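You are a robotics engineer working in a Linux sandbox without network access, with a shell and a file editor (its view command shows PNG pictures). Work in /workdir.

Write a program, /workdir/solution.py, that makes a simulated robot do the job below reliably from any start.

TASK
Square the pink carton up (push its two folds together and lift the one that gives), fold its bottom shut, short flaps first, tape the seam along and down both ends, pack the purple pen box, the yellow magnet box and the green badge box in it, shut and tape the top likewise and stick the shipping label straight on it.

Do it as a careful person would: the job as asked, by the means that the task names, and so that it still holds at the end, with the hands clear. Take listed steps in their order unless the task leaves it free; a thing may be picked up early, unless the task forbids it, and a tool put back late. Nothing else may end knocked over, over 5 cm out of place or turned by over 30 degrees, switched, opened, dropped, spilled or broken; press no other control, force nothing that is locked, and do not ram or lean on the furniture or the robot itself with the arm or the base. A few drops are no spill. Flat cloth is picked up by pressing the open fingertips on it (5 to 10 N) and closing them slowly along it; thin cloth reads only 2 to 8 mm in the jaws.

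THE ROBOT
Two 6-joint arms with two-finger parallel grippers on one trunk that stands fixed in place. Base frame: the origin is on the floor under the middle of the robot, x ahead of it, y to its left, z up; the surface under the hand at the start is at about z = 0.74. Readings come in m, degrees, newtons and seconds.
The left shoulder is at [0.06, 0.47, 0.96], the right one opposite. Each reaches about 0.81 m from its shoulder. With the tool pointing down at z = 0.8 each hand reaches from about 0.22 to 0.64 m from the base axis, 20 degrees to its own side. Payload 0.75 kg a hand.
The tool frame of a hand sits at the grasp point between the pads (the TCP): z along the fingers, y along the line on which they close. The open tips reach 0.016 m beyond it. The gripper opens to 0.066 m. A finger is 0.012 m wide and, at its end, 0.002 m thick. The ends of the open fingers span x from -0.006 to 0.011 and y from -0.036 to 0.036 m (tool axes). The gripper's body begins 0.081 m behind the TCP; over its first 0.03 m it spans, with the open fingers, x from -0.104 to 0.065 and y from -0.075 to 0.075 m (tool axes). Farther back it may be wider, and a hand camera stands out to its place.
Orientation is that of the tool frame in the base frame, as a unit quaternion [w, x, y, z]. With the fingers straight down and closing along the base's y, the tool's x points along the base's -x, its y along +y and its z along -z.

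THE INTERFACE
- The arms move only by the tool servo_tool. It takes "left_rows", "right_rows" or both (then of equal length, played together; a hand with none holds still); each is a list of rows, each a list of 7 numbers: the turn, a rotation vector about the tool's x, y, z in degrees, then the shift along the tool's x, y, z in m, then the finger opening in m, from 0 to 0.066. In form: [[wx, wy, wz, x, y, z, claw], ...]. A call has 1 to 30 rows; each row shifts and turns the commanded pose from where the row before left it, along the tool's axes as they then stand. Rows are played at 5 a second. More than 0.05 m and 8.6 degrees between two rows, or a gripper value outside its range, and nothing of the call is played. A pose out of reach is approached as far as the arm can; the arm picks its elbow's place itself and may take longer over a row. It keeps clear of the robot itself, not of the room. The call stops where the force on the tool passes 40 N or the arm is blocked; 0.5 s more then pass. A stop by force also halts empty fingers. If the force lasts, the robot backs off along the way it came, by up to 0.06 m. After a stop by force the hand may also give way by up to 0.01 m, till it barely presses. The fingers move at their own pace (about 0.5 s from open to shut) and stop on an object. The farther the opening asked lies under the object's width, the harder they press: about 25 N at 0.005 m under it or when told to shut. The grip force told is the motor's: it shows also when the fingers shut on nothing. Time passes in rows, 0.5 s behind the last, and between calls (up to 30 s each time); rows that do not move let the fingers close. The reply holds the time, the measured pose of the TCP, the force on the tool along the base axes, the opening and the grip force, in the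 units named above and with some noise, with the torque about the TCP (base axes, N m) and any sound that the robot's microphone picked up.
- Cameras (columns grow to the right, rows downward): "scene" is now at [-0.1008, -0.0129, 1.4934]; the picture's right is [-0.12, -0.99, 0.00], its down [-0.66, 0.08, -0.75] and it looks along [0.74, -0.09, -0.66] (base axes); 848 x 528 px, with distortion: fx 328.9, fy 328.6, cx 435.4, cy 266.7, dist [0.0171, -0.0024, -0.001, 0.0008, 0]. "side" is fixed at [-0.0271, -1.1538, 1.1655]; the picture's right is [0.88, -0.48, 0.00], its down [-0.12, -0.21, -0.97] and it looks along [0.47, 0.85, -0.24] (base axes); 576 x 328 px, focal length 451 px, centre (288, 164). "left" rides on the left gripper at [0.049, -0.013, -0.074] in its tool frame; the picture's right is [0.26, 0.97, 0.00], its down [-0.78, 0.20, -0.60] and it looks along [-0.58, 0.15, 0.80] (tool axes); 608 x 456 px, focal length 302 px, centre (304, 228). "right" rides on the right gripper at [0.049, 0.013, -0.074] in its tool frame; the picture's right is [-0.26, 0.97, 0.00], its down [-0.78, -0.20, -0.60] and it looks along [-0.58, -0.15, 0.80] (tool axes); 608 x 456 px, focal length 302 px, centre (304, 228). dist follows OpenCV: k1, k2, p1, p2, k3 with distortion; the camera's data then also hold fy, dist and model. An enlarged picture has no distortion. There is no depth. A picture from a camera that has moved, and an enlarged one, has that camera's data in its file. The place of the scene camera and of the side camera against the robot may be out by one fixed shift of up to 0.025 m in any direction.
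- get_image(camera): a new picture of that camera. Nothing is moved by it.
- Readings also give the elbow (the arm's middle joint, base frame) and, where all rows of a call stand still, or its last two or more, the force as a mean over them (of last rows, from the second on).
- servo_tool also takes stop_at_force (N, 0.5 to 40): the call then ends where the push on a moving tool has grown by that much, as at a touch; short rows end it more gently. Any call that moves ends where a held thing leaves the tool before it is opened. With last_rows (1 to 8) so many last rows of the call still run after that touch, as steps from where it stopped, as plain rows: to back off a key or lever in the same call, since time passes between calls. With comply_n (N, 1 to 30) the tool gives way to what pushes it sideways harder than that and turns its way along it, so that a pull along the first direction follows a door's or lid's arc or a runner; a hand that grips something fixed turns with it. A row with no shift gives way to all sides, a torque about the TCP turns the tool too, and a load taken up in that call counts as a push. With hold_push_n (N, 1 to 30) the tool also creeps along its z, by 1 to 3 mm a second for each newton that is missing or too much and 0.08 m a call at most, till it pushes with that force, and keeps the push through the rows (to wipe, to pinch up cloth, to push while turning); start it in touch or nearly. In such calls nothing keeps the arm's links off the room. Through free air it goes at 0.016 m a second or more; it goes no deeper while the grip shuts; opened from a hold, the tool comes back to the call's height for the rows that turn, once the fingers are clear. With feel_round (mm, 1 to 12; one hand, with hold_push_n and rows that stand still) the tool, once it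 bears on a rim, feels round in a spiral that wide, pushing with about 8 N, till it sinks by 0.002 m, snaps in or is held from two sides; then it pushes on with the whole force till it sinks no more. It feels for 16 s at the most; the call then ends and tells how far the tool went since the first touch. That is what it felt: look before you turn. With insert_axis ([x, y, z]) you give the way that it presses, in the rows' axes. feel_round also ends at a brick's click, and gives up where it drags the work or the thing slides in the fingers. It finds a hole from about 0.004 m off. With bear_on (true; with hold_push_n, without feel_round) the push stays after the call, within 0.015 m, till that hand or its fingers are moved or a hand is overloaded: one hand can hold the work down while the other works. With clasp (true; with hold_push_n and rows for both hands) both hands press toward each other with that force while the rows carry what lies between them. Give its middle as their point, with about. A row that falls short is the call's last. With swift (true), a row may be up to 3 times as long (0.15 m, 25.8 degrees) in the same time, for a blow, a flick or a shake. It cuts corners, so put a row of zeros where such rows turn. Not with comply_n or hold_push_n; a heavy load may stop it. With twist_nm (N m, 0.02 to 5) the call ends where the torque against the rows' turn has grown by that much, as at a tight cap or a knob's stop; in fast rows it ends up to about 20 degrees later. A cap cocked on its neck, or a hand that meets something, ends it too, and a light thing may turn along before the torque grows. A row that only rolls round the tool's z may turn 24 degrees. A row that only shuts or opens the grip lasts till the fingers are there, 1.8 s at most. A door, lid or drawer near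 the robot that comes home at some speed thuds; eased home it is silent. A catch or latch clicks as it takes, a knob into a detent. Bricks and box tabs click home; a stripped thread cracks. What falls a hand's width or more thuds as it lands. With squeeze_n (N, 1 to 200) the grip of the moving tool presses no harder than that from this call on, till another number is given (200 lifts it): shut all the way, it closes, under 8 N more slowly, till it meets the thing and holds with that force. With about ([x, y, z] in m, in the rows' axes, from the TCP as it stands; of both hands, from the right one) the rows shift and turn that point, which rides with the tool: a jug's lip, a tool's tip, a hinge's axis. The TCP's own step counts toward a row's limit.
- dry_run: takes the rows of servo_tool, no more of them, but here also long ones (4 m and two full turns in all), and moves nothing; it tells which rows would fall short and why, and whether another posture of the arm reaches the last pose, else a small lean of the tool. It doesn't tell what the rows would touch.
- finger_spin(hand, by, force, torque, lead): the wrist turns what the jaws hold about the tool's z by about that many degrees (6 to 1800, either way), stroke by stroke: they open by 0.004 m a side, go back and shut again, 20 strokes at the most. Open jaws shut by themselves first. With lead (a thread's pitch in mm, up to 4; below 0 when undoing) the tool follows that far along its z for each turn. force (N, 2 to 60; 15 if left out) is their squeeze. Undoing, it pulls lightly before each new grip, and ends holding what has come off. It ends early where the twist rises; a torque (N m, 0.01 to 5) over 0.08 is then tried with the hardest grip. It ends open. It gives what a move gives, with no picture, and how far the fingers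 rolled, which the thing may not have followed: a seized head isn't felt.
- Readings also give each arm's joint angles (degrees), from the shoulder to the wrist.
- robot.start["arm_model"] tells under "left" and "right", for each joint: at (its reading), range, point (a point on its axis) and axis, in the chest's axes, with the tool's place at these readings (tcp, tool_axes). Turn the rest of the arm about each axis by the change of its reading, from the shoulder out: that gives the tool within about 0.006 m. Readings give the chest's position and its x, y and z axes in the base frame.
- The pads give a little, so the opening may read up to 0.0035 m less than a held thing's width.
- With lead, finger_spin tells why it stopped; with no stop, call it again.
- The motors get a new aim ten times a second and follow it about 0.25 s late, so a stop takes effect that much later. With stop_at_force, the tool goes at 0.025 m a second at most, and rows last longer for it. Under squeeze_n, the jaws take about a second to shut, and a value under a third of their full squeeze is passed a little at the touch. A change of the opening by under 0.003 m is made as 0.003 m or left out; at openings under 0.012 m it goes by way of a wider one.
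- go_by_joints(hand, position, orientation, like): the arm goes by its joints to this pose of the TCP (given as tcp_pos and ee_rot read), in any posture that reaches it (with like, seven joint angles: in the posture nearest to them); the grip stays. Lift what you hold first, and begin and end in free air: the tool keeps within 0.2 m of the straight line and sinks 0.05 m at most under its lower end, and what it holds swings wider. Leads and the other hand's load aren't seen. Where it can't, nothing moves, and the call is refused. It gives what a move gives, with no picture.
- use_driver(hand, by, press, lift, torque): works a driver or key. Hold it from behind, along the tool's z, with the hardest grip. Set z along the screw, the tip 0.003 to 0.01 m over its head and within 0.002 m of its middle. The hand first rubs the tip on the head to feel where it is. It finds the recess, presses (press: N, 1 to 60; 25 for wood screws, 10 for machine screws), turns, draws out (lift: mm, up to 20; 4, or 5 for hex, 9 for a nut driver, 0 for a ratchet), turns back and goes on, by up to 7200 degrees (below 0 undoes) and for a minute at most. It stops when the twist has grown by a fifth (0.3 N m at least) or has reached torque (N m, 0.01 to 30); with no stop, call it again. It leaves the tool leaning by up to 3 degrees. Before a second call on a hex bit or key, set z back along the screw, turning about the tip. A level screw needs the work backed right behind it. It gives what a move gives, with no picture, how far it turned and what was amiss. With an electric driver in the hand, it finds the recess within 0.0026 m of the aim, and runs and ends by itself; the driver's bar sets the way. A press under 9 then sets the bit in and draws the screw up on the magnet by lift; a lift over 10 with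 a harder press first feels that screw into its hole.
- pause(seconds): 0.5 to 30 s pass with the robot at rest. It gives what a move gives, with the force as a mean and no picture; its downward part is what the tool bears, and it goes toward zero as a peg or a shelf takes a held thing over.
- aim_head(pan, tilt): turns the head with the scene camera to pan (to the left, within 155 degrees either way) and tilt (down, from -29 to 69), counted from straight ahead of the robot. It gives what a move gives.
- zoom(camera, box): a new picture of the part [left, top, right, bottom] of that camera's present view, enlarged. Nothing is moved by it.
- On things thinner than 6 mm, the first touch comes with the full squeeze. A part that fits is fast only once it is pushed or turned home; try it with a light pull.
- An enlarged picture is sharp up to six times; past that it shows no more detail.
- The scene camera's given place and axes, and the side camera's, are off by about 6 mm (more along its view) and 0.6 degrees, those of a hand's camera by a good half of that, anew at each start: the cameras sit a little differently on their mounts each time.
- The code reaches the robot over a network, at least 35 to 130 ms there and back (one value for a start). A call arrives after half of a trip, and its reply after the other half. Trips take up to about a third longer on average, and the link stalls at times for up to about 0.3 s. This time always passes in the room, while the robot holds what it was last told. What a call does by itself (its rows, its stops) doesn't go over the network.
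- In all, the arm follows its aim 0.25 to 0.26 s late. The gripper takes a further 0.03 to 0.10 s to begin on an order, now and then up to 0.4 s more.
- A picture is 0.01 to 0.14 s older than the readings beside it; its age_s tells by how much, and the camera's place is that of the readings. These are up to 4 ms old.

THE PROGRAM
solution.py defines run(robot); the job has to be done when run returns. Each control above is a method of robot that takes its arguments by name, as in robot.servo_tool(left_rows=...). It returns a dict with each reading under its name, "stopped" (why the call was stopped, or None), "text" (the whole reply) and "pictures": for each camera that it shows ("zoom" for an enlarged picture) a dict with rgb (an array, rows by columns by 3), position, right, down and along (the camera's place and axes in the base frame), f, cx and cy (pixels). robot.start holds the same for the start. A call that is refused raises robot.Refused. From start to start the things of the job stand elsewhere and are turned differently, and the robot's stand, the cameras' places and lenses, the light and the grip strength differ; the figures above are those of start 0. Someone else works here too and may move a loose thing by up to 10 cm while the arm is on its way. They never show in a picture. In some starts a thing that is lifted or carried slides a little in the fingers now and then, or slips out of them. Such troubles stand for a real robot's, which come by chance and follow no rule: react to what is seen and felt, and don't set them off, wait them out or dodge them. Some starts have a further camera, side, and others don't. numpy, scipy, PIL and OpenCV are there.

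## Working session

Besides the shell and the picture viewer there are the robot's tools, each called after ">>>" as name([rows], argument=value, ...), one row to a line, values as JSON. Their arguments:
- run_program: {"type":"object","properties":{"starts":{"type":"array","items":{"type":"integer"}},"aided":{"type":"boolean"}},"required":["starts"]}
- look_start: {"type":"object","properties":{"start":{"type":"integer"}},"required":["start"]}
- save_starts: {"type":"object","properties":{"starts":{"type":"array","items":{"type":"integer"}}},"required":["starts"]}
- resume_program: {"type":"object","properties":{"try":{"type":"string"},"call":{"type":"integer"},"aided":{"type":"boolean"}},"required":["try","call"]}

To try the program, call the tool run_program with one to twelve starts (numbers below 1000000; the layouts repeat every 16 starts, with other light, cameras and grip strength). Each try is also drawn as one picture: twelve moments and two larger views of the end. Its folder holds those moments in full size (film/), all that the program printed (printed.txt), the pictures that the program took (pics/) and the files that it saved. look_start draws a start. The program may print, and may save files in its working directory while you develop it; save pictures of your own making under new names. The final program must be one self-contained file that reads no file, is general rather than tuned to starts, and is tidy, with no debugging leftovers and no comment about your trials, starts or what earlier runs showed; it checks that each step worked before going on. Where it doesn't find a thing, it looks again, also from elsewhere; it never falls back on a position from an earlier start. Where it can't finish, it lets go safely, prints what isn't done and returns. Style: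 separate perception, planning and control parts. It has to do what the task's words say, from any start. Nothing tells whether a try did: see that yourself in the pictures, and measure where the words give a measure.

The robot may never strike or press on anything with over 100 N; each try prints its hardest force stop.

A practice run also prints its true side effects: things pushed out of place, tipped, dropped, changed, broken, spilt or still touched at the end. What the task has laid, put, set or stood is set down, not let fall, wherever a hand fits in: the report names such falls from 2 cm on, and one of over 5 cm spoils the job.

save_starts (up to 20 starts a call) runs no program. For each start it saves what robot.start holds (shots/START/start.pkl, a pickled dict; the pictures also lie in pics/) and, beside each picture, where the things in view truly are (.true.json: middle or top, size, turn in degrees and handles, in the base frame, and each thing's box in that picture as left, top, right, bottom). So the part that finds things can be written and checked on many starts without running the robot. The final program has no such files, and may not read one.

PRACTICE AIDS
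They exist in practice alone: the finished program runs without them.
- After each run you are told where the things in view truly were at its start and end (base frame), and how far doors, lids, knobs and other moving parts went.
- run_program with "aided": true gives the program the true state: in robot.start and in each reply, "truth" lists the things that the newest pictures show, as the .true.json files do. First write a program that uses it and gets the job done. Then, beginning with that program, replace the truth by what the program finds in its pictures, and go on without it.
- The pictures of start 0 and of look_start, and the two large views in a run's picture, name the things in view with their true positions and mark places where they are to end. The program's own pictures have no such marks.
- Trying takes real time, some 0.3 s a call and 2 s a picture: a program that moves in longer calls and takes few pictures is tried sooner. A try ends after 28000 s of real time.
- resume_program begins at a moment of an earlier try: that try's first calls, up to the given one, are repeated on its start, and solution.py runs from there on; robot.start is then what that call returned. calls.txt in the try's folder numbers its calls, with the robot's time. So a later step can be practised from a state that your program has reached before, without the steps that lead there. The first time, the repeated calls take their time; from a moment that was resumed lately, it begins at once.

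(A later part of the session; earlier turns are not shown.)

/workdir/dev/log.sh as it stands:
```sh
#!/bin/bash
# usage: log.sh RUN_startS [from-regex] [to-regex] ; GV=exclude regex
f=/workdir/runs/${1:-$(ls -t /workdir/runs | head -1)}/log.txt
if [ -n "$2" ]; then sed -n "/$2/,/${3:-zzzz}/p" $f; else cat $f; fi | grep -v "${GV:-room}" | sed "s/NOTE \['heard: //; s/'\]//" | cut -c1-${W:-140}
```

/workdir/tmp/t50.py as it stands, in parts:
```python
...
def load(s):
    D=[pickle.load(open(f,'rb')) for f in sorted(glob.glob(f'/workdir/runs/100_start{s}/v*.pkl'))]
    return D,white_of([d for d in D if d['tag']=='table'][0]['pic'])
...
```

>>> run_program(starts=[57,58,59,60,61,62,63,64], aided=true)

```text
start 57: the program ran to its end; ended at 928 s after 516 calls; force stops 0; side effects: none; picture: runs/125_start57/film.png
truly, at the start (base frame, m): pink carton middle [0.47, -0.13, 0.742], turned -101.0 degrees; purple pen box middle [0.525, 0.25, 0.755], turned 92.0 degrees; pink carton inside top [0.427, -0.122, 0.828], turned -101.0 degrees; yellow magnet box middle [0.37, 0.09, 0.756], turned -6.0 degrees; green badge box middle [0.396, 0.209, 0.758], turned -87.0 degrees; shipping label middle [0.618, 0.085, 0.815], turned -115.0 degrees; pink carton back bottom flap middle [0.345, -0.279, 0.752], turned to 0.0 degrees (shut 90.0, open 0.0); pink carton front bottom flap middle [0.378, -0.112, 0.742], turned to 0.0 degrees (shut 90.0, open 0.0); pink carton left bottom flap middle [0.389, -0.078, 0.749], turned to 0.0 degrees (shut 90.0, open 0.0); pink carton back wall middle [0.438, -0.297, 0.752], turned to 178.0 degrees (shut 90.0, open 0.0); pink carton right bottom flap middle [0.342, -0.314, 0.745], turned to -0.0 degrees (shut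 90.0, open 0.0); pink carton left wall middle [0.477, -0.096, 0.749], turned to 2.0 degrees (shut 90.0, open 0.0); pink carton back top flap middle [0.53, -0.315, 0.752], turned to 0.0 degrees (shut 90.0, open 0.0); pink carton front top flap middle [0.562, -0.148, 0.742], turned to 0.0 degrees (shut 90.0, open 0.0); pink carton left top flap middle [0.565, -0.113, 0.749], turned to 0.0 degrees (shut 90.0, open 0.0); label feeder middle [0.642, 0.074, 0.777], turned -115.0 degrees
truly, at the end (base frame, m): pink carton middle [0.364, -0.185, 0.792], turned 156.0 degrees; purple pen box middle [0.349, -0.129, 0.762], turned 156.0 degrees; pink carton inside top [0.398, -0.106, 0.748], turned 156.0 degrees; yellow magnet box middle [0.359, -0.05, 0.763], turned -24.0 degrees; green badge box middle [0.424, -0.077, 0.763], turned -22.0 degrees; shipping label middle [0.379, -0.14, 0.845], turned -113.0 degrees; teal tape gun middle [0.488, -0.512, 0.769], turned 9.0 degrees; pink carton front top flap middle [0.381, -0.145, 0.843], turned to 90.2 degrees (shut 90.0, open 0.0); pink carton left top flap middle [0.469, -0.137, 0.834], turned to 96.3 degrees (shut 90.0, open 0.0)
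truly, parts that move: pink carton back bottom flap turns from 90 (shut) to 0 (open) degrees: 0 at the start, -38 to 90.4 on the way, 90 at the end; pink carton front bottom flap turns from 90 (shut) to 0 (open) degrees: 0 at the start, -39.4 to 90.3 on the way, 90 at the end; pink carton left bottom flap turns from 90 (shut) to 0 (open) degrees: 0 at the start, 0 to 142.1 on the way, 89.7 at the end; pink carton back wall turns from 90 (shut) to 0 (open) degrees: 178 at the start, 45 to 178 on the way, 91.5 at the end; pink carton right bottom flap turns from 90 (shut) to 0 (open) degrees: -0 at the start, -0 to 158.3 on the way, 89.7 at the end; pink carton left wall turns from 90 (shut) to 0 (open) degrees: 2 at the start, 2 to 135 on the way, 88.5 at the end; pink carton back top flap turns from 90 (shut) to 0 (open) degrees: 0 at the start, -43.8 to 90.3 on the way, 90.2 at the end; pink carton front top flap turns from 90 (shut) to 0 (open) degrees: 0 at the start, -41.5 to 90.5 on the way, 90.2 at the end
MARK tidy_gun call 516 t 927

start 58: the program ran to its end; ended at 902 s after 490 calls; force stops 0; side effects: none; picture: runs/125_start58/film.png
truly, at the start (base frame, m): pink carton middle [0.475, -0.117, 0.742], turned -93.0 degrees; purple pen box middle [0.463, 0.152, 0.755], turned -2.0 degrees; pink carton inside top [0.431, -0.114, 0.828], turned -93.0 degrees; yellow magnet box middle [0.415, 0.081, 0.756], turned -1.0 degrees; green badge box middle [0.445, 0.248, 0.758], turned -98.0 degrees; shipping label middle [0.624, 0.174, 0.815], turned -111.0 degrees; pink carton left bottom flap middle [0.387, -0.077, 0.749], turned to 0.0 degrees (shut 90.0, open 0.0); pink carton front bottom flap middle [0.382, -0.112, 0.742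], turned to 0.0 degrees (shut 90.0, open 0.0); pink carton left wall middle [0.477, -0.082, 0.749], turned to 2.0 degrees (shut 90.0, open 0.0); pink carton back bottom flap middle [0.373, -0.282, 0.752], turned to 0.0 degrees (shut 90.0, open 0.0); pink carton back wall middle [0.467, -0.286, 0.752], turned to 178.0 degrees (shut 90.0, open 0.0); pink carton left top flap middle [0.567, -0.086, 0.749], turned to 0.0 degrees (shut 90.0, open 0.0); pink carton front top flap middle [0.569, -0.121, 0.742], turned to 0.0 degrees (shut 90.0, open 0.0); pink carton back top flap middle [0.561, -0.291, 0.752], turned to 0.0 degrees (shut 90.0, open 0.0); label feeder middle [0.648, 0.165, 0.777], turned -111.0 degrees
truly, at the end (base frame, m): pink carton middle [0.373, -0.181, 0.792], turned 161.0 degrees; purple pen box middle [0.352, -0.125, 0.762], turned -19.0 degrees; pink carton inside top [0.401, -0.099, 0.748], turned 161.0 degrees; yellow magnet box middle [0.355, -0.047, 0.763], turned -19.0 degrees; green badge box middle [0.427, -0.067, 0.764], turned -19.0 degrees; shipping label middle [0.383, -0.138, 0.845], turned -109.0 degrees; teal tape gun middle [0.489, -0.52, 0.769], turned 10.0 degrees; pink carton front top flap middle [0.387, -0.14, 0.843], turned to 90.2 degrees (shut 90.0, open 0.0)
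truly, parts that move: pink carton left bottom flap turns from 90 (shut) to 0 (open) degrees: 0 at the start, 0 to 151 on the way, 89.7 at the end; pink carton front bottom flap turns from 90 (shut) to 0 (open) degrees: 0 at the start, -39.3 to 90.4 on the way, 90 at the end; pink carton left wall turns from 90 (shut) to 0 (open) degrees: 2 at the start, 2 to 135 on the way, 87.7 at the end; pink carton back bottom flap turns from 90 (shut) to 0 (open) degrees: 0 at the start, -40.6 to 90.4 on the way, 90 at the end; pink carton back wall turns from 90 (shut) to 0 (open) degrees: 178 at the start, 45 to 178 on the way, 92.3 at the end; pink carton left top flap turns from 90 (shut) to 0 (open) degrees: 0 at the start, 0 to 158.1 on the way, 96.4 at the end; pink carton front top flap turns from 90 (shut) to 0 (open) degrees: 0 at the start, -42 to 90.4 on the way, 90.2 at the end; pink carton back top flap turns from 90 (shut) to 0 (open) degrees: 0 at the start, -45.2 to 90.3 on the way, 90.2 at the end
/workdir/dev/cart.py:17: UserWarning: Optimal rotation is not uniquely or poorly defined for the given sets of vectors.
  R=Rot.align_vectors(B-B.mean(0),A-A.mean(0))[0].as_matrix(); c=B.mean(0)-R@A.mean(0)
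MARK tidy_gun call 490 t 901

start 59: the program ran to its end; ended at 1071 s after 578 calls; force stops 0; side effects: none; picture: runs/125_start59/film.png
truly, at the start (base frame, m): pink carton middle [0.461, -0.084, 0.742], turned -97.0 degrees; purple pen box middle [0.489, 0.245, 0.755], turned -160.0 degrees; pink carton inside top [0.417, -0.079, 0.828], turned -97.0 degrees; yellow magnet box middle [0.353, 0.112, 0.756], turned 101.0 degrees; green badge box middle [0.497, 0.152, 0.758], turned 174.0 degrees; shipping label middle [0.648, 0.115, 0.815], turned -118.0 degrees; pink carton left bottom flap middle [0.376, -0.038, 0.749], turned to 0.0 degrees (shut 90.0, open 0.0); pink carton front bottom flap middle [0.368, -0.073, 0.742], turned to 0.0 degrees (shut 90.0, open 0.0); pink carton left wall middle [0.466, -0.05, 0.749], turned to 2.0 degrees (shut 90.0, open 0.0); pink carton back bottom flap middle [0.347, -0.241, 0.752], turned to 0.0 degrees (shut 90.0, open 0.0); pink carton back wall middle [0.44, -0.253, 0.752], turned to 178.0 degrees (shut 90.0, open 0.0); pink carton right bottom flap middle [0.346, -0.276, 0.745], turned to -0.0 degrees (shut 90.0, open 0.0); pink carton left top flap middle [0.555, -0.061, 0.749], turned to 0.0 degrees (shut 90.0, open 0.0); pink carton front top flap middle [0.554, -0.096, 0.742], turned to 0.0 degrees (shut 90.0, open 0.0); pink carton back top flap middle [0.533, -0.265, 0.752], turned to 0.0 degrees (shut 90.0, open 0.0); label feeder middle [0.671, 0.103, 0.777], turned -118.0 degrees
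truly, at the end (base frame, m): pink carton middle [0.358, -0.179, 0.876], turned -23.0 degrees; purple pen box middle [0.502, 0.273, 0.755], turned 165.0 degrees; pink carton inside top [0.392, -0.099, 0.921], turned -23.0 degrees; yellow magnet box middle [0.383, 0.397, 0.756], turned 166.0 degrees; green badge box middle [0.5, 0.375, 0.758], turned 165.0 degrees; shipping label middle [0.648, 0.115, 0.815], turned -118.0 degrees; teal tape gun middle [0.488, -0.513, 0.769], turned 10.0 degrees; pink carton front bottom flap middle [0.375, -0.139, 0.927], turned to 90.3 degrees (shut 90.0, open 0.0); pink carton right bottom flap middle [0.468, -0.13, 0.918], turned to 96.8 degrees (shut 90.0, open 0.0); pink carton right wall middle [0.507, -0.149, 0.876], turned to 87.9 degrees (shut 90.0, open 0.0); pink carton front top flap middle [0.358, -0.179, 0.783], turned to 0.0 degrees (shut 90.0, open 0.0); pink carton left bottom flap middle [0.322, -0.07, 0.92], turned to 93.7 degrees (shut 90.0, open 0.0); pink carton back bottom flap middle [0.415, -0.062, 0.927], turned to 90.4 degrees (shut 90.0, open 0.0)
truly, parts that move: pink carton left bottom flap turns from 90 (shut) to 0 (open) degrees: 0 at the start, 0 to 154 on the way, 93.7 at the end; pink carton front bottom flap turns from 90 (shut) to 0 (open) degrees: 0 at the start, -40.5 to 90.4 on the way, 90.3 at the end; pink carton left wall turns from 90 (shut) to 0 (open) degrees: 2 at the start, 2 to 135 on the way, 87.9 at the end; pink carton back bottom flap turns from 90 (shut) to 0 (open) degrees: 0 at the start, -43.1 to 90.5 on the way, 90.4 at the end; pink carton back wall turns from 90 (shut) to 0 (open) degrees: 178 at the start, 45 to 178 on the way, 92.1 at the end; pink carton right bottom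 flap turns from 90 (shut) to 0 (open) degrees: -0 at the start, -0 to 158.7 on the way, 96.8 at the end; pink carton left top flap turns from 90 (shut) to 0 (open) degrees: 0 at the start, 0 to 0 on the way, -0 at the end; pink carton front top flap turns from 90 (shut) to 0 (open) degrees: 0 at the start, -7.8 to 3 on the way, 0 at the end
TROUBLE seal the seam is not taped
MARK long5 call 521 t 956

start 60: the program ran to its end; ended at 1091 s after 590 calls; force stops 0; side effects: none; picture: runs/125_start60/film.png
truly, at the start (base frame, m): pink carton middle [0.475, -0.061, 0.742], turned -91.0 degrees; purple pen box middle [0.539, 0.237, 0.755], turned -154.0 degrees; pink carton inside top [0.43, -0.06, 0.828], turned -91.0 degrees; yellow magnet box middle [0.369, 0.138, 0.756], turned -79.0 degrees; green badge box middle [0.468, 0.104, 0.758], turned -173.0 degrees; shipping label middle [0.707, 0.169, 0.815], turned -59.0 degrees; pink carton back bottom flap middle [0.377, -0.229, 0.752], turned to 0.0 degrees (shut 90.0, open 0.0); pink carton front bottom flap middle [0.381, -0.059, 0.742], turned to 0.0 degrees (shut 90.0, open 0.0); pink carton left bottom flap middle [0.386, -0.024, 0.749], turned to 0.0 degrees (shut 90.0, open 0.0); pink carton right bottom flap middle [0.38, -0.264, 0.745], turned to -0.0 degrees (shut 90.0, open 0.0); pink carton back wall middle [0.471, -0.231, 0.752], turned to 178.0 degrees (shut 90.0, open 0.0); pink carton left wall middle [0.476, -0.026, 0.749], turned to 2.0 degrees (shut 90.0, open 0.0); pink carton right wall middle [0.47, -0.266, 0.745], turned to 2.0 degrees (shut 90.0, open 0.0); pink carton back top flap middle [0.564, -0.234, 0.752], turned to 0.0 degrees (shut 90.0, open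 0.0); pink carton front top flap middle [0.569, -0.064, 0.742], turned to 0.0 degrees (shut 90.0, open 0.0); pink carton left top flap middle [0.566, -0.028, 0.749], turned to 0.0 degrees (shut 90.0, open 0.0)
truly, at the end (base frame, m): pink carton middle [0.392, -0.183, 0.792], turned 157.0 degrees; purple pen box middle [0.375, -0.127, 0.762], turned 157.0 degrees; pink carton inside top [0.426, -0.104, 0.748], turned 157.0 degrees; yellow magnet box middle [0.381, -0.048, 0.763], turned -23.0 degrees; green badge box middle [0.45, -0.076, 0.764], turned 155.0 degrees; shipping label middle [0.407, -0.138, 0.845], turned -111.0 degrees; teal tape gun middle [0.54, -0.462, 0.769], turned 11.0 degrees; pink carton front top flap middle [0.409, -0.144, 0.843], turned to 90.1 degrees (shut 90.0, open 0.0)
truly, parts that move: pink carton back bottom flap turns from 90 (shut) to 0 (open) degrees: 0 at the start, -43.3 to 90.4 on the way, 90 at the end; pink carton front bottom flap turns from 90 (shut) to 0 (open) degrees: 0 at the start, -38.7 to 90.3 on the way, 90 at the end; pink carton left bottom flap turns from 90 (shut) to 0 (open) degrees: 0 at the start, 0 to 147.6 on the way, 89.7 at the end; pink carton right bottom flap turns from 90 (shut) to 0 (open) degrees: -0 at the start, -0 to 158.4 on the way, 89.7 at the end; pink carton back wall turns from 90 (shut) to 0 (open) degrees: 178 at the start, 45 to 178 on the way, 92.3 at the end; pink carton left wall turns from 90 (shut) to 0 (open) degrees: 2 at the start, 2 to 135 on the way, 87.7 at the end; pink carton right wall turns from 90 (shut) to 0 (open) degrees: 2 at the start, 2 to 135 on the way, 87.7 at the end; pink carton back top flap turns from 90 (shut) to 0 (open) degrees: 0 at the start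, -43.6 to 90.3 on the way, 90.2 at the end
/workdir/dev/cart.py:17: UserWarning: Optimal rotation is not uniquely or poorly defined for the given sets of vectors.
  R=Rot.align_vectors(B-B.mean(0),A-A.mean(0))[0].as_matrix(); c=B.mean(0)-R@A.mean(0)
MARK tidy_gun call 590 t 1091

start 61: the program ran to its end; ended at 955 s after 511 calls; force stops 0; side effects: none; picture: runs/125_start61/film.png
truly, at the start (base frame, m): pink carton middle [0.47, -0.055, 0.742], turned -90.0 degrees; purple pen box middle [0.456, 0.25, 0.755], turned 31.0 degrees; pink carton inside top [0.425, -0.055, 0.828], turned -90.0 degrees; yellow magnet box middle [0.355, 0.136, 0.756], turned 7.0 degrees; green badge box middle [0.515, 0.128, 0.758], turned -87.0 degrees; shipping label middle [0.6, 0.17, 0.815], turned -90.0 degrees; pink carton left bottom flap middle [0.38, -0.02, 0.749], turned to 0.0 degrees (shut 90.0, open 0.0); pink carton front bottom flap middle [0.376, -0.055, 0.742], turned to 0.0 degrees (shut 90.0, open 0.0); pink carton back bottom flap middle [0.376, -0.225, 0.752], turned to 0.0 degrees (shut 90.0, open 0.0); pink carton left wall middle [0.47, -0.02, 0.749], turned to 2.0 degrees (shut 90.0, open 0.0); pink carton back wall middle [0.47, -0.225, 0.752], turned to 178.0 degrees (shut 90.0, open 0.0); pink carton left top flap middle [0.56, -0.02, 0.749], turned to 0.0 degrees (shut 90.0, open 0.0); pink carton front top flap middle [0.564, -0.055, 0.742], turned to 0.0 degrees (shut 90.0, open 0.0); label feeder middle [0.626, 0.17, 0.777], turned -90.0 degrees; pink carton back top flap middle [0.564, -0.225, 0.752], turned to 0.0 degrees (shut 90.0, open 0.0)
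truly, at the end (base frame, m): pink carton middle [0.359, -0.188, 0.792], turned 157.0 degrees; purple pen box middle [0.345, -0.13, 0.762], turned -24.0 degrees; pink carton inside top [0.393, -0.108, 0.748], turned 157.0 degrees; yellow magnet box middle [0.35, -0.049, 0.763], turned -23.0 degrees; green badge box middle [0.422, -0.077, 0.764], turned -23.0 degrees; shipping label middle [0.375, -0.142, 0.845], turned -114.0 degrees; teal tape gun middle [0.489, -0.469, 0.769], turned 8.0 degrees; pink carton front top flap middle [0.376, -0.148, 0.843], turned to 90.3 degrees (shut 90.0, open 0.0); pink carton left top flap middle [0.462, -0.139, 0.834], turned to 96.5 degrees (shut 90.0, open 0.0)
truly, parts that move: pink carton left bottom flap turns from 90 (shut) to 0 (open) degrees: 0 at the start, 0 to 148.3 on the way, 89.7 at the end; pink carton front bottom flap turns from 90 (shut) to 0 (open) degrees: 0 at the start, -37.5 to 90.3 on the way, 90 at the end; pink carton back bottom flap turns from 90 (shut) to 0 (open) degrees: 0 at the start, -41.5 to 90.4 on the way, 90 at the end; pink carton left wall turns from 90 (shut) to 0 (open) degrees: 2 at the start, 2 to 135 on the way, 87.7 at the end; pink carton back wall turns from 90 (shut) to 0 (open) degrees: 178 at the start, 45 to 178 on the way, 92.3 at the end; pink carton left top flap turns from 90 (shut) to 0 (open) degrees: 0 at the start, -0.1 to 158.1 on the way, 96.5 at the end; pink carton front top flap turns from 90 (shut) to 0 (open) degrees: 0 at the start, -42.5 to 90.4 on the way, 90.3 at the end; pink carton back top flap turns from 90 (shut) to 0 (open) degrees: 0 at the start, -48.1 to 90.3 on the way, 90.2 at the end
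Setback: the fingers have missed the purple box
MARK tidy_gun call 511 t 954

start 62: the program ran to its end; ended at 974 s after 546 calls; force stops 0; side effects: none; picture: runs/125_start62/film.png
truly, at the start (base frame, m): pink carton middle [0.505, -0.141, 0.742], turned -89.0 degrees; purple pen box middle [0.379, 0.194, 0.755], turned -136.0 degrees; pink carton inside top [0.46, -0.142, 0.828], turned -89.0 degrees; yellow magnet box middle [0.391, 0.042, 0.756], turned -74.0 degrees; green badge box middle [0.498, 0.21, 0.758], turned -166.0 degrees; shipping label middle [0.623, 0.123, 0.815], turned -118.0 degrees; pink carton back bottom flap middle [0.413, -0.312, 0.752], turned to 0.0 degrees (shut 90.0, open 0.0); pink carton front bottom flap middle [0.411, -0.142, 0.742], turned to 0.0 degrees (shut 90.0, open 0.0); pink carton back wall middle [0.507, -0.311, 0.752], turned to 178.0 degrees (shut 90.0, open 0.0); pink carton right bottom flap middle [0.417, -0.347, 0.745], turned to -0.0 degrees (shut 90.0, open 0.0); pink carton left bottom flap middle [0.415, -0.107, 0.749], turned to 0.0 degrees (shut 90.0, open 0.0); pink carton left wall middle [0.505, -0.106, 0.749], turned to 2.0 degrees (shut 90.0, open 0.0); pink carton back top flap middle [0.601, -0.31, 0.752], turned to 0.0 degrees (shut 90.0, open 0.0); pink carton front top flap middle [0.599, -0.14, 0.742], turned to 0.0 degrees (shut 90.0, open 0.0); pink carton left top flap middle [0.594, -0.105, 0.749], turned to 0.0 degrees (shut 90.0, open 0.0); teal tape gun middle [0.494, -0.516, 0.769], turned 10.0 degrees
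truly, at the end (base frame, m): pink carton middle [0.364, -0.184, 0.792], turned 158.0 degrees; purple pen box middle [0.348, -0.124, 0.762], turned 159.0 degrees; pink carton inside top [0.396, -0.103, 0.748], turned 158.0 degrees; yellow magnet box middle [0.358, -0.049, 0.763], turned -22.0 degrees; green badge box middle [0.423, -0.075, 0.764], turned 158.0 degrees; shipping label middle [0.377, -0.14, 0.845], turned -111.0 degrees; teal tape gun middle [0.488, -0.519, 0.769], turned 8.0 degrees; pink carton front top flap middle [0.38, -0.144, 0.843], turned to 90.3 degrees (shut 90.0, open 0.0); pink carton left top flap middle [0.466, -0.133, 0.834], turned to 96.7 degrees (shut 90.0, open 0.0)
truly, parts that move: pink carton back bottom flap turns from 90 (shut) to 0 (open) degrees: 0 at the start, -43.2 to 90.5 on the way, 90 at the end; pink carton front bottom flap turns from 90 (shut) to 0 (open) degrees: 0 at the start, -36.2 to 90.3 on the way, 90 at the end; pink carton back wall turns from 90 (shut) to 0 (open) degrees: 178 at the start, 45 to 178 on the way, 92.3 at the end; pink carton right bottom flap turns from 90 (shut) to 0 (open) degrees: -0 at the start, -0 to 159.5 on the way, 89.7 at the end; pink carton left bottom flap turns from 90 (shut) to 0 (open) degrees: 0 at the start, 0 to 148.6 on the way, 89.7 at the end; pink carton left wall turns from 90 (shut) to 0 (open) degrees: 2 at the start, 2 to 135 on the way, 87.7 at the end; pink carton back top flap turns from 90 (shut) to 0 (open) degrees: 0 at the start, -47.8 to 90.3 on the way, 90.2 at the end; pink carton front top flap turns from 90 (shut) to 0 (open) degrees: 0 at the start, -43.7 to 90.4 on the way, 90.3 at the end
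MARK tidy_gun call 546 t 973

start 63: the program ran to its end; ended at 934 s after 511 calls; force stops 0; side effects: none; picture: runs/125_start63/film.png
truly, at the start (base frame, m): pink carton middle [0.47, -0.105, 0.742], turned -90.0 degrees; purple pen box middle [0.453, 0.189, 0.755], turned 16.0 degrees; pink carton inside top [0.425, -0.105, 0.828], turned -90.0 degrees; yellow magnet box middle [0.379, 0.06, 0.756], turned 91.0 degrees; green badge box middle [0.477, 0.059, 0.758], turned 7.0 degrees; shipping label middle [0.6, 0.12, 0.815], turned -90.0 degrees; pink carton left bottom flap middle [0.38, -0.07, 0.749], turned to 0.0 degrees (shut 90.0, open 0.0); pink carton front bottom flap middle [0.376, -0.105, 0.742], turned to 0.0 degrees (shut 90.0, open 0.0); pink carton left wall middle [0.47, -0.07, 0.749], turned to 2.0 degrees (shut 90.0, open 0.0); pink carton back bottom flap middle [0.376, -0.275, 0.752], turned to 0.0 degrees (shut 90.0, open 0.0); pink carton right bottom flap middle [0.38, -0.31, 0.745], turned to -0.0 degrees (shut 90.0, open 0.0); pink carton back wall middle [0.47, -0.275, 0.752], turned to 178.0 degrees (shut 90.0, open 0.0); pink carton left top flap middle [0.56, -0.07, 0.749], turned to 0.0 degrees (shut 90.0, open 0.0); pink carton front top flap middle [0.564, -0.105, 0.742], turned to 0.0 degrees (shut 90.0, open 0.0); pink carton right wall middle [0.47, -0.31, 0.745], turned to 2.0 degrees (shut 90.0, open 0.0); pink carton back top flap middle [0.564, -0.275, 0.752], turned to 0.0 degrees (shut 90.0, open 0.0)
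truly, at the end (base frame, m): pink carton middle [0.357, -0.188, 0.792], turned 156.0 degrees; purple pen box middle [0.342, -0.13, 0.762], turned -25.0 degrees; pink carton inside top [0.393, -0.109, 0.748], turned 156.0 degrees; yellow magnet box middle [0.352, -0.053, 0.763], turned 156.0 degrees; green badge box middle [0.42, -0.081, 0.764], turned -24.0 degrees; shipping label middle [0.374, -0.142, 0.845], turned -114.0 degrees; teal tape gun middle [0.489, -0.5, 0.769], turned 13.0 degrees; pink carton front top flap middle [0.375, -0.148, 0.843], turned to 90.2 degrees (shut 90.0, open 0.0); pink carton left top flap middle [0.461, -0.141, 0.834], turned to 96.4 degrees (shut 90.0, open 0.0)
truly, parts that move: pink carton left bottom flap turns from 90 (shut) to 0 (open) degrees: 0 at the start, 0 to 152.2 on the way, 89.7 at the end; pink carton front bottom flap turns from 90 (shut) to 0 (open) degrees: 0 at the start, -37.1 to 90.3 on the way, 90 at the end; pink carton left wall turns from 90 (shut) to 0 (open) degrees: 2 at the start, 2 to 135 on the way, 87.7 at the end; pink carton back bottom flap turns from 90 (shut) to 0 (open) degrees: 0 at the start, -44.2 to 90.4 on the way, 90 at the end; pink carton right bottom flap turns from 90 (shut) to 0 (open) degrees: -0 at the start, -0 to 158.4 on the way, 89.7 at the end; pink carton back wall turns from 90 (shut) to 0 (open) degrees: 178 at the start, 45 to 178 on the way, 92.3 at the end; pink carton left top flap turns from 90 (shut) to 0 (open) degrees: 0 at the start, 0 to 158 on the way, 96.4 at the end; pink carton front top flap turns from 90 (shut) to 0 (open) degrees: 0 at the start, -43.3 to 90.4 on the way, 90.2 at the end
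MARK tidy_gun call 511 t 933

start 64: the program ran to its end; ended at 707 s after 411 calls; force stops 1, the hardest at 44 N; side effects: none; picture: runs/125_start64/film.png
truly, at the start (base frame, m): purple pen box middle [0.449, 0.227, 0.755], turned 104.0 degrees; pink carton inside top [0.44, -0.108, 0.828], turned -94.0 degrees; yellow magnet box middle [0.347, 0.117, 0.756], turned 147.0 degrees; green badge box middle [0.484, 0.087, 0.758], turned -165.0 degrees; shipping label middle [0.653, 0.113, 0.815], turned -112.0 degrees; pink carton front bottom flap middle [0.39, -0.104, 0.742], turned to 0.0 degrees (shut 90.0, open 0.0); pink carton left bottom flap middle [0.397, -0.069, 0.749], turned to 0.0 degrees (shut 90.0, open 0.0); pink carton back bottom flap middle [0.379, -0.274, 0.752], turned to 0.0 degrees (shut 90.0, open 0.0); pink carton left wall middle [0.486, -0.076, 0.749], turned to 2.0 degrees (shut 90.0, open 0.0); pink carton right bottom flap middle [0.38, -0.309, 0.745], turned to -0.0 degrees (shut 90.0, open 0.0); pink carton back wall middle [0.473, -0.28, 0.752], turned to 178.0 degrees (shut 90.0, open 0.0); pink carton left top flap middle [0.576, -0.082, 0.749], turned to 0.0 degrees (shut 90.0, open 0.0); pink carton front top flap middle [0.578, -0.117, 0.742], turned to 0.0 degrees (shut 90.0, open 0.0); pink carton back top flap middle [0.566, -0.286, 0.752], turned to 0.0 degrees (shut 90.0, open 0.0); label feeder middle [0.677, 0.103, 0.777], turned -112.0 degrees
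truly, at the end (base frame, m): pink carton middle [0.364, -0.189, 0.876], turned -25.0 degrees; purple pen box middle [0.471, 0.27, 0.755], turned 166.0 degrees; pink carton inside top [0.4, -0.11, 0.921], turned -25.0 degrees; yellow magnet box middle [0.472, 0.37, 0.756], turned 166.0 degrees; green badge box middle [0.395, 0.418, 0.758], turned 164.0 degrees; shipping label middle [0.653, 0.113, 0.815], turned -112.0 degrees; pink carton front bottom flap middle [0.379, -0.158, 0.953], turned to 53.4 degrees (shut 90.0, open 0.0); teal tape gun middle [0.532, -0.549, 0.769], turned 27.0 degrees; pink carton right bottom flap middle [0.476, -0.143, 0.919], turned to 95.6 degrees (shut 90.0, open 0.0); pink carton right wall middle [0.514, -0.163, 0.876], turned to 87.7 degrees (shut 90.0, open 0.0); pink carton front top flap middle [0.364, -0.189, 0.783], turned to -0.2 degrees (shut 90.0, open 0.0); pink carton left bottom flap middle [0.331, -0.08, 0.922], turned to 91.1 degrees (shut 90.0, open 0.0); pink carton back bottom flap middle [0.428, -0.066, 0.953], turned to 53.5 degrees (shut 90.0, open 0.0)
truly, parts that move: pink carton front bottom flap turns from 90 (shut) to 0 (open) degrees: 0 at the start, -40 to 90.3 on the way, 53.4 at the end; pink carton left bottom flap turns from 90 (shut) to 0 (open) degrees: 0 at the start, 0 to 149.4 on the way, 91.1 at the end; pink carton back bottom flap turns from 90 (shut) to 0 (open) degrees: 0 at the start, -39.4 to 90.4 on the way, 53.5 at the end; pink carton left wall turns from 90 (shut) to 0 (open) degrees: 2 at the start, 2 to 135 on the way, 87.7 at the end; pink carton right bottom flap turns from 90 (shut) to 0 (open) degrees: -0 at the start, -0 to 157.4 on the way, 95.6 at the end; pink carton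 back wall turns from 90 (shut) to 0 (open) degrees: 178 at the start, 45 to 178 on the way, 92.3 at the end; pink carton left top flap turns from 90 (shut) to 0 (open) degrees: 0 at the start, 0 to 0 on the way, -0 at the end; pink carton front top flap turns from 90 (shut) to 0 (open) degrees: 0 at the start, -2.3 to 4.5 on the way, -0.2 at the end
Setback: the tape does not take on the end
Setback: stopped in row 11 (right hand): the held thing left the tool; the commanded pose is now the measured one
Setback: stopped in row 5 (right hand): the force on the tool passed its limit at 44 N (the readings are from after the stop); the
Setback: the right arm does not reach [ 0.486 -0.578  0.885]
Setback: the right arm does not reach [ 0.486 -0.578  0.885]
Setback: the right arm does not reach [ 0.486 -0.578  0.885]
TROUBLE seal the seam is not taped
MARK long5 call 400 t 696
```

```bash
cd /workdir; GV="room\|bear\|gun misfit" W=175 dev/log.sh 125_start59 "MARK long call" "MARK long2"
```

```text
MARK long call 225 t 346
   gun gripped   R [ 449 -540  750] miss [-1 -1  0] F [0 0 4] gap 22.8 call 232
   roll (0.162,-0.014,-15.0) tw0 miss [-5  3  5] track [ 0 -5  0] F [-3 -3 -4] gap 21.8 26N call 235 
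   held [1. 3.] 0.2
   roll (0.156,-0.014,-32.0) tw0 miss [-5  0  6] track [ 0 -5  0] F [-4 -3 -4] gap 21.8 25N call 237 
   roll (0.142,-0.014,-33.0) tw0 miss [ 2  0 -6] track [ 0 -5  0] F [ 5  2 -5] gap 21.8 26N call 239 
   NOTE rip
   roll (0.136,-0.014,-33.0,-4.8,1.5) tw0 miss [-7  3 -9] track [ 0 -5  0] F [ 9  2 -5] gap 22.4 27N call 240 
   roll (0.134,0.03,-5.0) tw0 miss [ 4  0 -6] track [0 0 0] F [ 4  3 -5] gap 21.8 26N call 241 
   roll (0.11,0.028,9.606,-0.5,0.0,0.0) tw0 miss [-2  3 -4] track [0 0 0] F [ 3  3 -4] gap 21.8 26N call 242 
   held [-0.  2.] 0.21
   NOTE rip
   roll (0.102,0.012,15.606,-0.5,6.0,0.0) tw0 miss [3 1 0] track [0 0 0] F [3 3 3] gap 21.8 26N call 244 
   NOTE rip
   roll (0.065,0.012,21.212,0.0,6.0) tw0 miss [ 7 -2 -1] track [0 0 0] F [3 2 3] gap 21.8 26N call 245 
   NOTE rip
   roll (0.03,0.012,26.429,0.0,6.0) tw0 miss [ 6  0 -1] track [0 0 0] F [2 2 2] gap 21.8 26N call 246 
   NOTE rip
   roll (-0.01,0.012,32.143,0.0,6.0) tw0 miss [6 0 1] track [ 0  0 -2] F [2 3 2] gap 21.8 26N call 250 
   NOTE rip, rip
   roll (-0.05,0.012,37.667,0.0,6.0) tw0 miss [ 4 -1  1] track [ 0  0 -2] F [2 2 2] gap 21.8 26N call 251 
   NOTE rip, rip
   roll (-0.09,0.012,43.0,0.0,6.0) tw0 miss [4 3 0] track [ 0  0 -2] F [ 1 -2  2] gap 22.1 26N call 252 
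   NOTE rip
   roll (-0.11,0.012,45.0,0.0,6.0) tw0 miss [2 0 0] track [ 0  0 -2] F [ 2 -2  1] gap 22.1 27N call 253 
   roll (-0.122,0.012,45.0,0.0,6.0) tw0 miss [ 1  1 -1] track [ 0  0 -2] F [ 1 -2  2] gap 22.1 27N call 254 
   roll (-0.134,0.012,45.0,0.0,6.0) tw0 miss [ -4  -3 -12] track [ 0  0 -2] F [ 0 -2 -4] gap 21.8 26N call 255 
   roll (-0.137,-0.032,66.0) tw0 miss [-2  5  3] track [-7  0 -2] F [ 1  0 -2] gap 21.8 26N call 256 
   roll (-0.136,-0.032,67.0,3.3,1.4) tw0 miss [ 1  3 -1] track [-7  0 -2] F [-3  0 -3] gap 21.8 26N call 258 
   NOTE rip
   roll (-0.136,-0.032,67.0,3.3,1.4) tw-0 miss [0 4 0] track [-3  0 -2] F [-5  1 -4] gap 22.1 27N call 259 
   NOTE rip
   roll (-0.136,-0.05,66.0,4.0,1.6) tw-0 miss [0 3 0] track [-3  0 -2] F [-6  0 -2] gap 22.4 27N call 260 
   roll (-0.136,-0.05,48.0,3.0) tw-0 miss [1 4 0] track [-3  0 -2] F [-5  2 -6] gap 23.1 29N call 261 
   roll (-0.136,-0.05,43.0,3.0) tw-0 miss [2 4 0] track [-3  0 -2] F [-5  3 -6] gap 23.4 29N call 262 
   NOTE snap
   roll (-0.136,-0.05,38.0,3.0) tw-1 miss [1 4 2] track [-3  0 -2] F [-6  4 -4] gap 23.8 29N call 263 
   gun laid      R [ 444 -541  751] miss [ 3 -1  2] F [-1  2  7] gap 21.8 call 271
   call 275   carton [0.018] [ 393. -104.] [-23.  88.  93.  91.  85.  85.]
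     true  [ 394 -104  876] hd -24 e [0. 0. 1.] th 88 bb:90 fb:90 ft:2 lb:94 rb:97
   tape aaaaaaaaaaaaaaaaaaaaaaaaaaaaaaaaaaaaaaaaaaaaaaaaaaaaaaaa
   tape 8cccccccccccb0000000
   tape cccccccccccccc
   tape ddddddd4000000000000
   tape dddddddddb0000
   call 283   carton [0.017] [ 393. -105.] [-23.  88.  95.  91.  85.  85.]
     true  [ 394 -104  876] hd -24 e [0. 0. 1.] th 88 bb:90 fb:90 ft:2 lb:94 rb:97
MARK work2 call 283 t 460
   first flap    L [421 -23 958] miss [-4 -5  0] F [-1  1  1] gap 40.3 call 289
   first flap    R [ 358 -123  935] miss [-5  1  4] F [-5 -3 18] gap 39.6 call 289
   call 290   carton [0.027] [395. -99.] [-25.  89.  93.  90.  85.  85.]
     true  [398 -95 876] hd -24 e [0. 0. 1.] th 88 bb:90 bt:7 fb:90 ft:-4 lb:94 rb:97
   second flap   L [403 -69 938] miss [0 2 6] F [ 2 -2 10] gap 40.3 call 292
   second flap   R [ 360 -120  935] miss [-4  3  4] F [-2 -1 15] gap 39.6 call 292
   call 294   carton [0.029] [395. -99.] [-26.  90.  88.  91.  85.  85.]
     true  [399 -93 876] hd -24 e [0. 0. 1.] th 88 bb:90 bt:9 fb:90 ft:-6 lb:94 rb:97
   straddle      L [328 -67 938] miss [1 0 4] F [ 0  0 17] gap 66.0 call 299
   call 300   carton [0.027] [ 394. -101.] [-23.  88.  89.  91.  85.  85.]
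     true  [ 396 -100  876] hd -24 e [0. 0. 1.] th 88 bb:90 bt:4 fb:90 lb:94 rb:97
MARK long2 call 300 t 499
```

```bash
cd /workdir; GV="room\|bear" W=175 dev/log.sh 125_start64 "MARK long call" "MARK long3" | head -90
```

```text
MARK long call 224 t 369
   gun misfit [0.17] [ 0.631 -0.536  0.769] [0. 0. 1.]
   gun misfit [0.17] [ 0.631 -0.537  0.769] [0. 0. 1.]
   gun gripped   R [ 437 -532  749] miss [-1 -1 -1] F [ 0 -1  4] gap 22.4 call 231
   roll (0.162,-0.014,-15.0) tw0 miss [-2  3  3] track [ 0 -5  0] F [-4 -3 -4] gap 21.8 33N call 234 
   held [-4. -1.] 0.53
   roll (0.156,-0.014,-32.0) tw0 miss [10 -2  1] track [ 0 -5  0] F [-2 -1 -4] gap 21.8 34N call 236 
   roll (0.142,-0.014,-33.0) tw0 miss [ 6 -4 -7] track [ 0 -5  0] F [ 9  2 -5] gap 23.1 33N call 238 
   roll (0.136,-0.014,-33.0,-4.8,1.5) tw0 miss [-13   5 -10] track [ 0 -5  0] F [ 9  2 -5] gap 26.7 33N call 239 
   roll (0.136,-0.014,-33.0,-4.8,1.5) tw17 miss [-15   6 -13] track [-4 -5  0] F [ 9  3 -6] gap 28.4 33N call 240 
   roll (0.136,-0.014,-33.0,-4.8,1.5) tw22 miss [-16   6 -13] track [-8 -5  0] F [ 9  2 -6] gap 28.4 33N call 241 
   roll (0.136,-0.014,-33.0,-4.8,1.5) tw22 miss [-15   5 -11] track [-12  -5   0] F [ 9  2 -5] gap 28.4 33N call 242 
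   roll (0.136,-0.014,-33.0,-4.8,1.5) tw22 miss [-12   4 -11] track [-16  -5   0] F [11  3 -5] gap 28.4 33N call 243 
   roll (0.136,-0.014,-33.0,-4.8,1.5) tw22 miss [-13   5 -11] track [-20  -5   0] F [10  2 -5] gap 28.4 33N call 244 
   roll (0.136,-0.014,-33.0,-4.8,1.5) tw22 miss [ -9   4 -11] track [-24  -5   0] F [11  3 -5] gap 28.4 33N call 245 
   roll (0.136,-0.014,-33.0,-4.8,1.5) tw22 miss [ -6   3 -10] track [-28  -5   0] F [12  3 -5] gap 28.4 33N call 246 
   gun laid      R [ 428 -527  750] miss [-1  6  1] F [-1  2  9] gap 21.8 call 254
Setback: the tape does not take on the end
     true setback call 258 [320 -70 876] hd -21 e [0. 0. 1.] th 90 fb:53 rb:96
   call 261   carton [0.044] [316. -70.] [-20.  90. 104.  73.  85.  90.]
     true  [320 -70 876] hd -21 e [0. 0. 1.] th 90 fb:53 rb:96
   tape 00000000000000000000000000000000000000000000000000000000
   call 263   carton [0.023] [310. -68.] [-19.  87.  55.  55.  85.  90.]
     true  [320 -70 876] hd -21 e [0. 0. 1.] th 90 fb:53 rb:96
   gun misfit [0.18] [ 0.698 -0.512  0.769] [0. 0. 1.]
   call 265   carton [0.024] [309. -68.] [-20.  88.  54.  55.  85.  90.]
     true  [320 -70 876] hd -21 e [0. 0. 1.] th 90 fb:53 rb:96
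   gun fetched   R [ 444 -523  752] miss [-2  0 -1] F [0 0 1] gap 22.1 call 273
   STOP call 274 stopped in row 11 (right hand): the held thing left the tool; the commanded pose is now the measured one
Setback: stopped in row 11 (right hand): the held thing left the tool; the commanded pose is now the measured one
     true setback call 275 [320 -70 876] hd -21 e [0. 0. 1.] th 90 fb:53 rb:96
   gun misfit [0.19] [ 0.66  -0.529  0.769] [0. 0. 1.]
   call 281   carton [0.025] [309. -68.] [-19.  89.  54.  56.  85.  90.]
     true  [320 -70 876] hd -21 e [0. 0. 1.] th 90 fb:53 rb:96
   call 292   carton [0.021] [ 397. -112.] [-23.  87.  55.  55.  85.  90.]
     true  [ 408 -115  876] hd -24 e [0.01 0.   1.  ] th 90 bb:53 fb:53 lb:91 rb:96
MARK work2 call 292 t 488
   first flap    L [423 -30 959] miss [-5 -5  1] F [-1  1  0] gap 39.9 call 298
   first flap    R [ 362 -131  930] miss [-5  0 -1] F [-3 -2 13] gap 39.6 call 298
   call 299   carton [0.015] [ 397. -113.] [-23.  88.  56.  91.  85.  90.]
     true  [ 409 -115  876] hd -23 e [-0.  0.  1.] th 88 bb:53 bt:2 fb:90 lb:91 rb:96
   second flap   L [405 -83 933] miss [1 1 1] F [ 2 -2  9] gap 39.9 call 301
   second flap   R [ 363 -129  930] miss [-4  2 -1] F [-1 -1 12] gap 39.9 call 301
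   call 303   carton [0.01] [ 398. -111.] [-24.  89.  91.  91.  85.  90.]
     true  [ 410 -112  876] hd -23 e [-0.  0.  1.] th 88 bb:90 bt:4 fb:90 ft:-2 lb:91 rb:96
   straddle      L [329 -81 932] miss [ 0  0 -2] F [ 1 -1 15] gap 66.0 call 308
   call 309   carton [0.062] [ 396. -112.] [-22.  87.  95.  92.  85.  90.]
     true  [ 409 -114  876] hd -23 e [ 0. -0.  1.] th 88 bb:90 bt:3 fb:90 lb:91 rb:96
MARK long2 call 309 t 528
   gun misfit [0.19] [ 0.66  -0.53   0.769] [0. 0. 1.]
   gun misfit [0.19] [ 0.659 -0.527  0.769] [0. 0. 1.]
   STOP call 315 stopped in row 5 (right hand): the force on the tool passed its limit at 44 N (the readings are from after the stop); the commanded pose is now the me
Setback: stopped in row 5 (right hand): the force on the tool passed its limit at 44 N (the readings are from after the stop); the commanded pose is now the measured one
     true setback call 316 [ 409 -114  876] hd -23 e [-0.  0.  1.] th 88 bb:86 bt:2 fb:86 lb:91 rb:96
   call 323   carton [0.019] [ 396. -111.] [-23.  88.  54.  57.  85.  90.]
     true  [ 407 -114  876] hd -25 e [0. 0. 1.] th 90 bb:54 fb:53 lb:91 rb:96
   tape 00000000000000000000000000000000000000000000000000000000
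   call 325   carton [0.019] [ 395. -111.] [-23.  87.  55.  56.  85.  90.]
     true  [ 407 -114  876] hd -25 e [0. 0. 1.] th 90 bb:54 fb:53 lb:91 rb:96
   gun misfit [0.19] [ 0.672 -0.524  0.769] [0. 0. 1.]
   call 327   carton [0.019] [ 396. -111.] [-23.  88.  55.  56.  85.  89.]
     true  [ 407 -114  876] hd -25 e [0. 0. 1.] th 90 bb:54 fb:53 lb:91 rb:96
MARK work3 call 327 t 553
   first flap    L [421 -29 959] miss [-6 -5  1] F [0 0 0] gap 39.9 call 333
   first flap    R [ 360 -131  930] miss [-6  0 -1] F [-4 -2 14] gap 39.6 call 333
   call 334   carton [0.014] [ 396. -112.] [-24.  88.  55.  91.  85.  89.]
     true  [ 408 -114  876] hd -24 e [-0.  0.  1.] th 88 bb:54 bt:3 fb:90 lb:91 rb:96
   second flap   L [403 -83 934] miss [0 1 2] F [ 3 -2  8] gap 39.9 call 336
   second flap   R [ 361 -128  930] miss [-5  2 -1] F [-3 -1 12] gap 39.6 call 336
   call 338   carton [0.01] [ 396. -110.] [-24.  88.  92.  91.  85.  89.]
     true  [ 409 -112  876] hd -24 e [-0.  0.  1.] th 88 bb:90 bt:4 fb:90 ft:-2 lb:91 rb:96
   straddle      L [327 -79 933] miss [-1  1 -1] F [ 0 -1 15] gap 66.0 call 343
   call 344   carton [0.041] [ 395. -111.] [-23.  87.  94.  91.  85.  88.]
     true  [ 408 -115  876] hd -24 e [ 0. -0.  1.] th 88 bb:90 bt:2 fb:90 lb:91 rb:96
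MARK long3 call 344 t 595
```

```bash
cd /workdir; ls runs/125_start64/v2[2-6]*.pkl | tr '\n' ' '; ls runs/125_start59/v2[78]*.pkl | tr '\n' ' '; cat > tmp/pv.py <<'E'
import sys,pickle,cv2,numpy as np
W=int(sys.argv[2]); C=int(sys.argv[1]); ims=[]
for f in sys.argv[3:]:
    d=pickle.load(open(f'/workdir/runs/{f}.pkl','rb')); a=d['pic']['rgb'][...,::-1]
    a=cv2.resize(a,(W,int(W*0.65)),interpolation=cv2.INTER_AREA).copy(); cv2.putText(a,f[-14:],(4,14),0,0.45,(0,255,255),1); ims.append(a)
while len(ims)%C: ims.append(ims[0]*0)
cv2.imwrite('/workdir/tmp/s.png',np.vstack([np.hstack(ims[i:i+C]) for i in range(0,len(ims),C)]))
E
grep -h -A4 "^   tape [0-9a-f]\{56\}" runs/125_start*/log.txt runs/123_start*/log.txt | grep "tape [0-9a-f]\{20\}$" | awk '{printf "%s ", $2; if (NR%4==0) print ""}'
```

```text
runs/125_start64/v224.pkl runs/125_start64/v225.pkl runs/125_start64/v227.pkl runs/125_start64/v235.pkl runs/125_start64/v258.pkl runs/125_start64/v261.pkl runs/125_start64/v262.pkl runs/125_start64/v263.pkl runs/125_start64/v264.pkl runs/125_start64/v265.pkl runs/125_start59/v275.pkl runs/125_start59/v276.pkl runs/125_start59/v280.pkl runs/125_start59/v282.pkl runs/125_start59/v283.pkl bccccccccccc20000000 98dddddddc0000000000 cccccccccccc0bcccccc b6cccccccc0ccccccccc 
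6cccccccccccb0000000 cccccccc000000000000 7ccddddddddddccccccc 9cbbbbcb64bbbbbbbbbb 
8cccccccccccb0000000 ddddddd4000000000000 7ccccccccccc90000000 dddcccc6000000000000 
6ccccccccccca0000000 ddddddd3000000000000 7ccccccccccc90000000 ddccccc6000000000000 
7ccccccccccc90000000 dcccccc5000000000000 9bbbbbbbbbbb70000000 7ddddddd600000000000 
accccccccccc57cccccc 6bbbb00000bbbbbbbbbb accccccccccc67cccccc 6bbbbbbbb0bbbbbbbbbb 
7cbcbbbbbbbb80000000 87dddddddc0000000000 accccccccccccccccccd a6bbbbbbbb0bccbbcbcb 
7cccccccccccb0000000 cddddddd000000000000 7cccccccccccc0cccccc ccccccbb0bbbbbbbbbbb 
cbbbbbbbbbbb40000000 aa6cddcdddc300000000 cccccccccccc19cccccc 9aa6cccccccb0ccccccc 
7bbbbbbbbbbba0000000 7dddddddd00000000000 7cccccdccdccdccddccc 6bccccccc73ccccccccc 
7ccccbcbbbbb90000000 6cccccccc00000000000 7cccccccccccc0bccccd b6bbbbbbb63bbbbbbbbb 
abbbbbbbbbbb40000000 6cddddddd00000000000 9ccccccccccc74cccccc b7ccccccc42ccccccccc 
7cccccbbcbbcb0000000 cddddddc000000000000 6cccccccc00000cccccc 7ccccccc23cccccccccc 
```

```bash
cd /workdir; python3 tmp/pv.py 2 640 125_start64/v227 125_start64/v235 125_start59/v276 125_start59/v280
```

```text
(no output)
```

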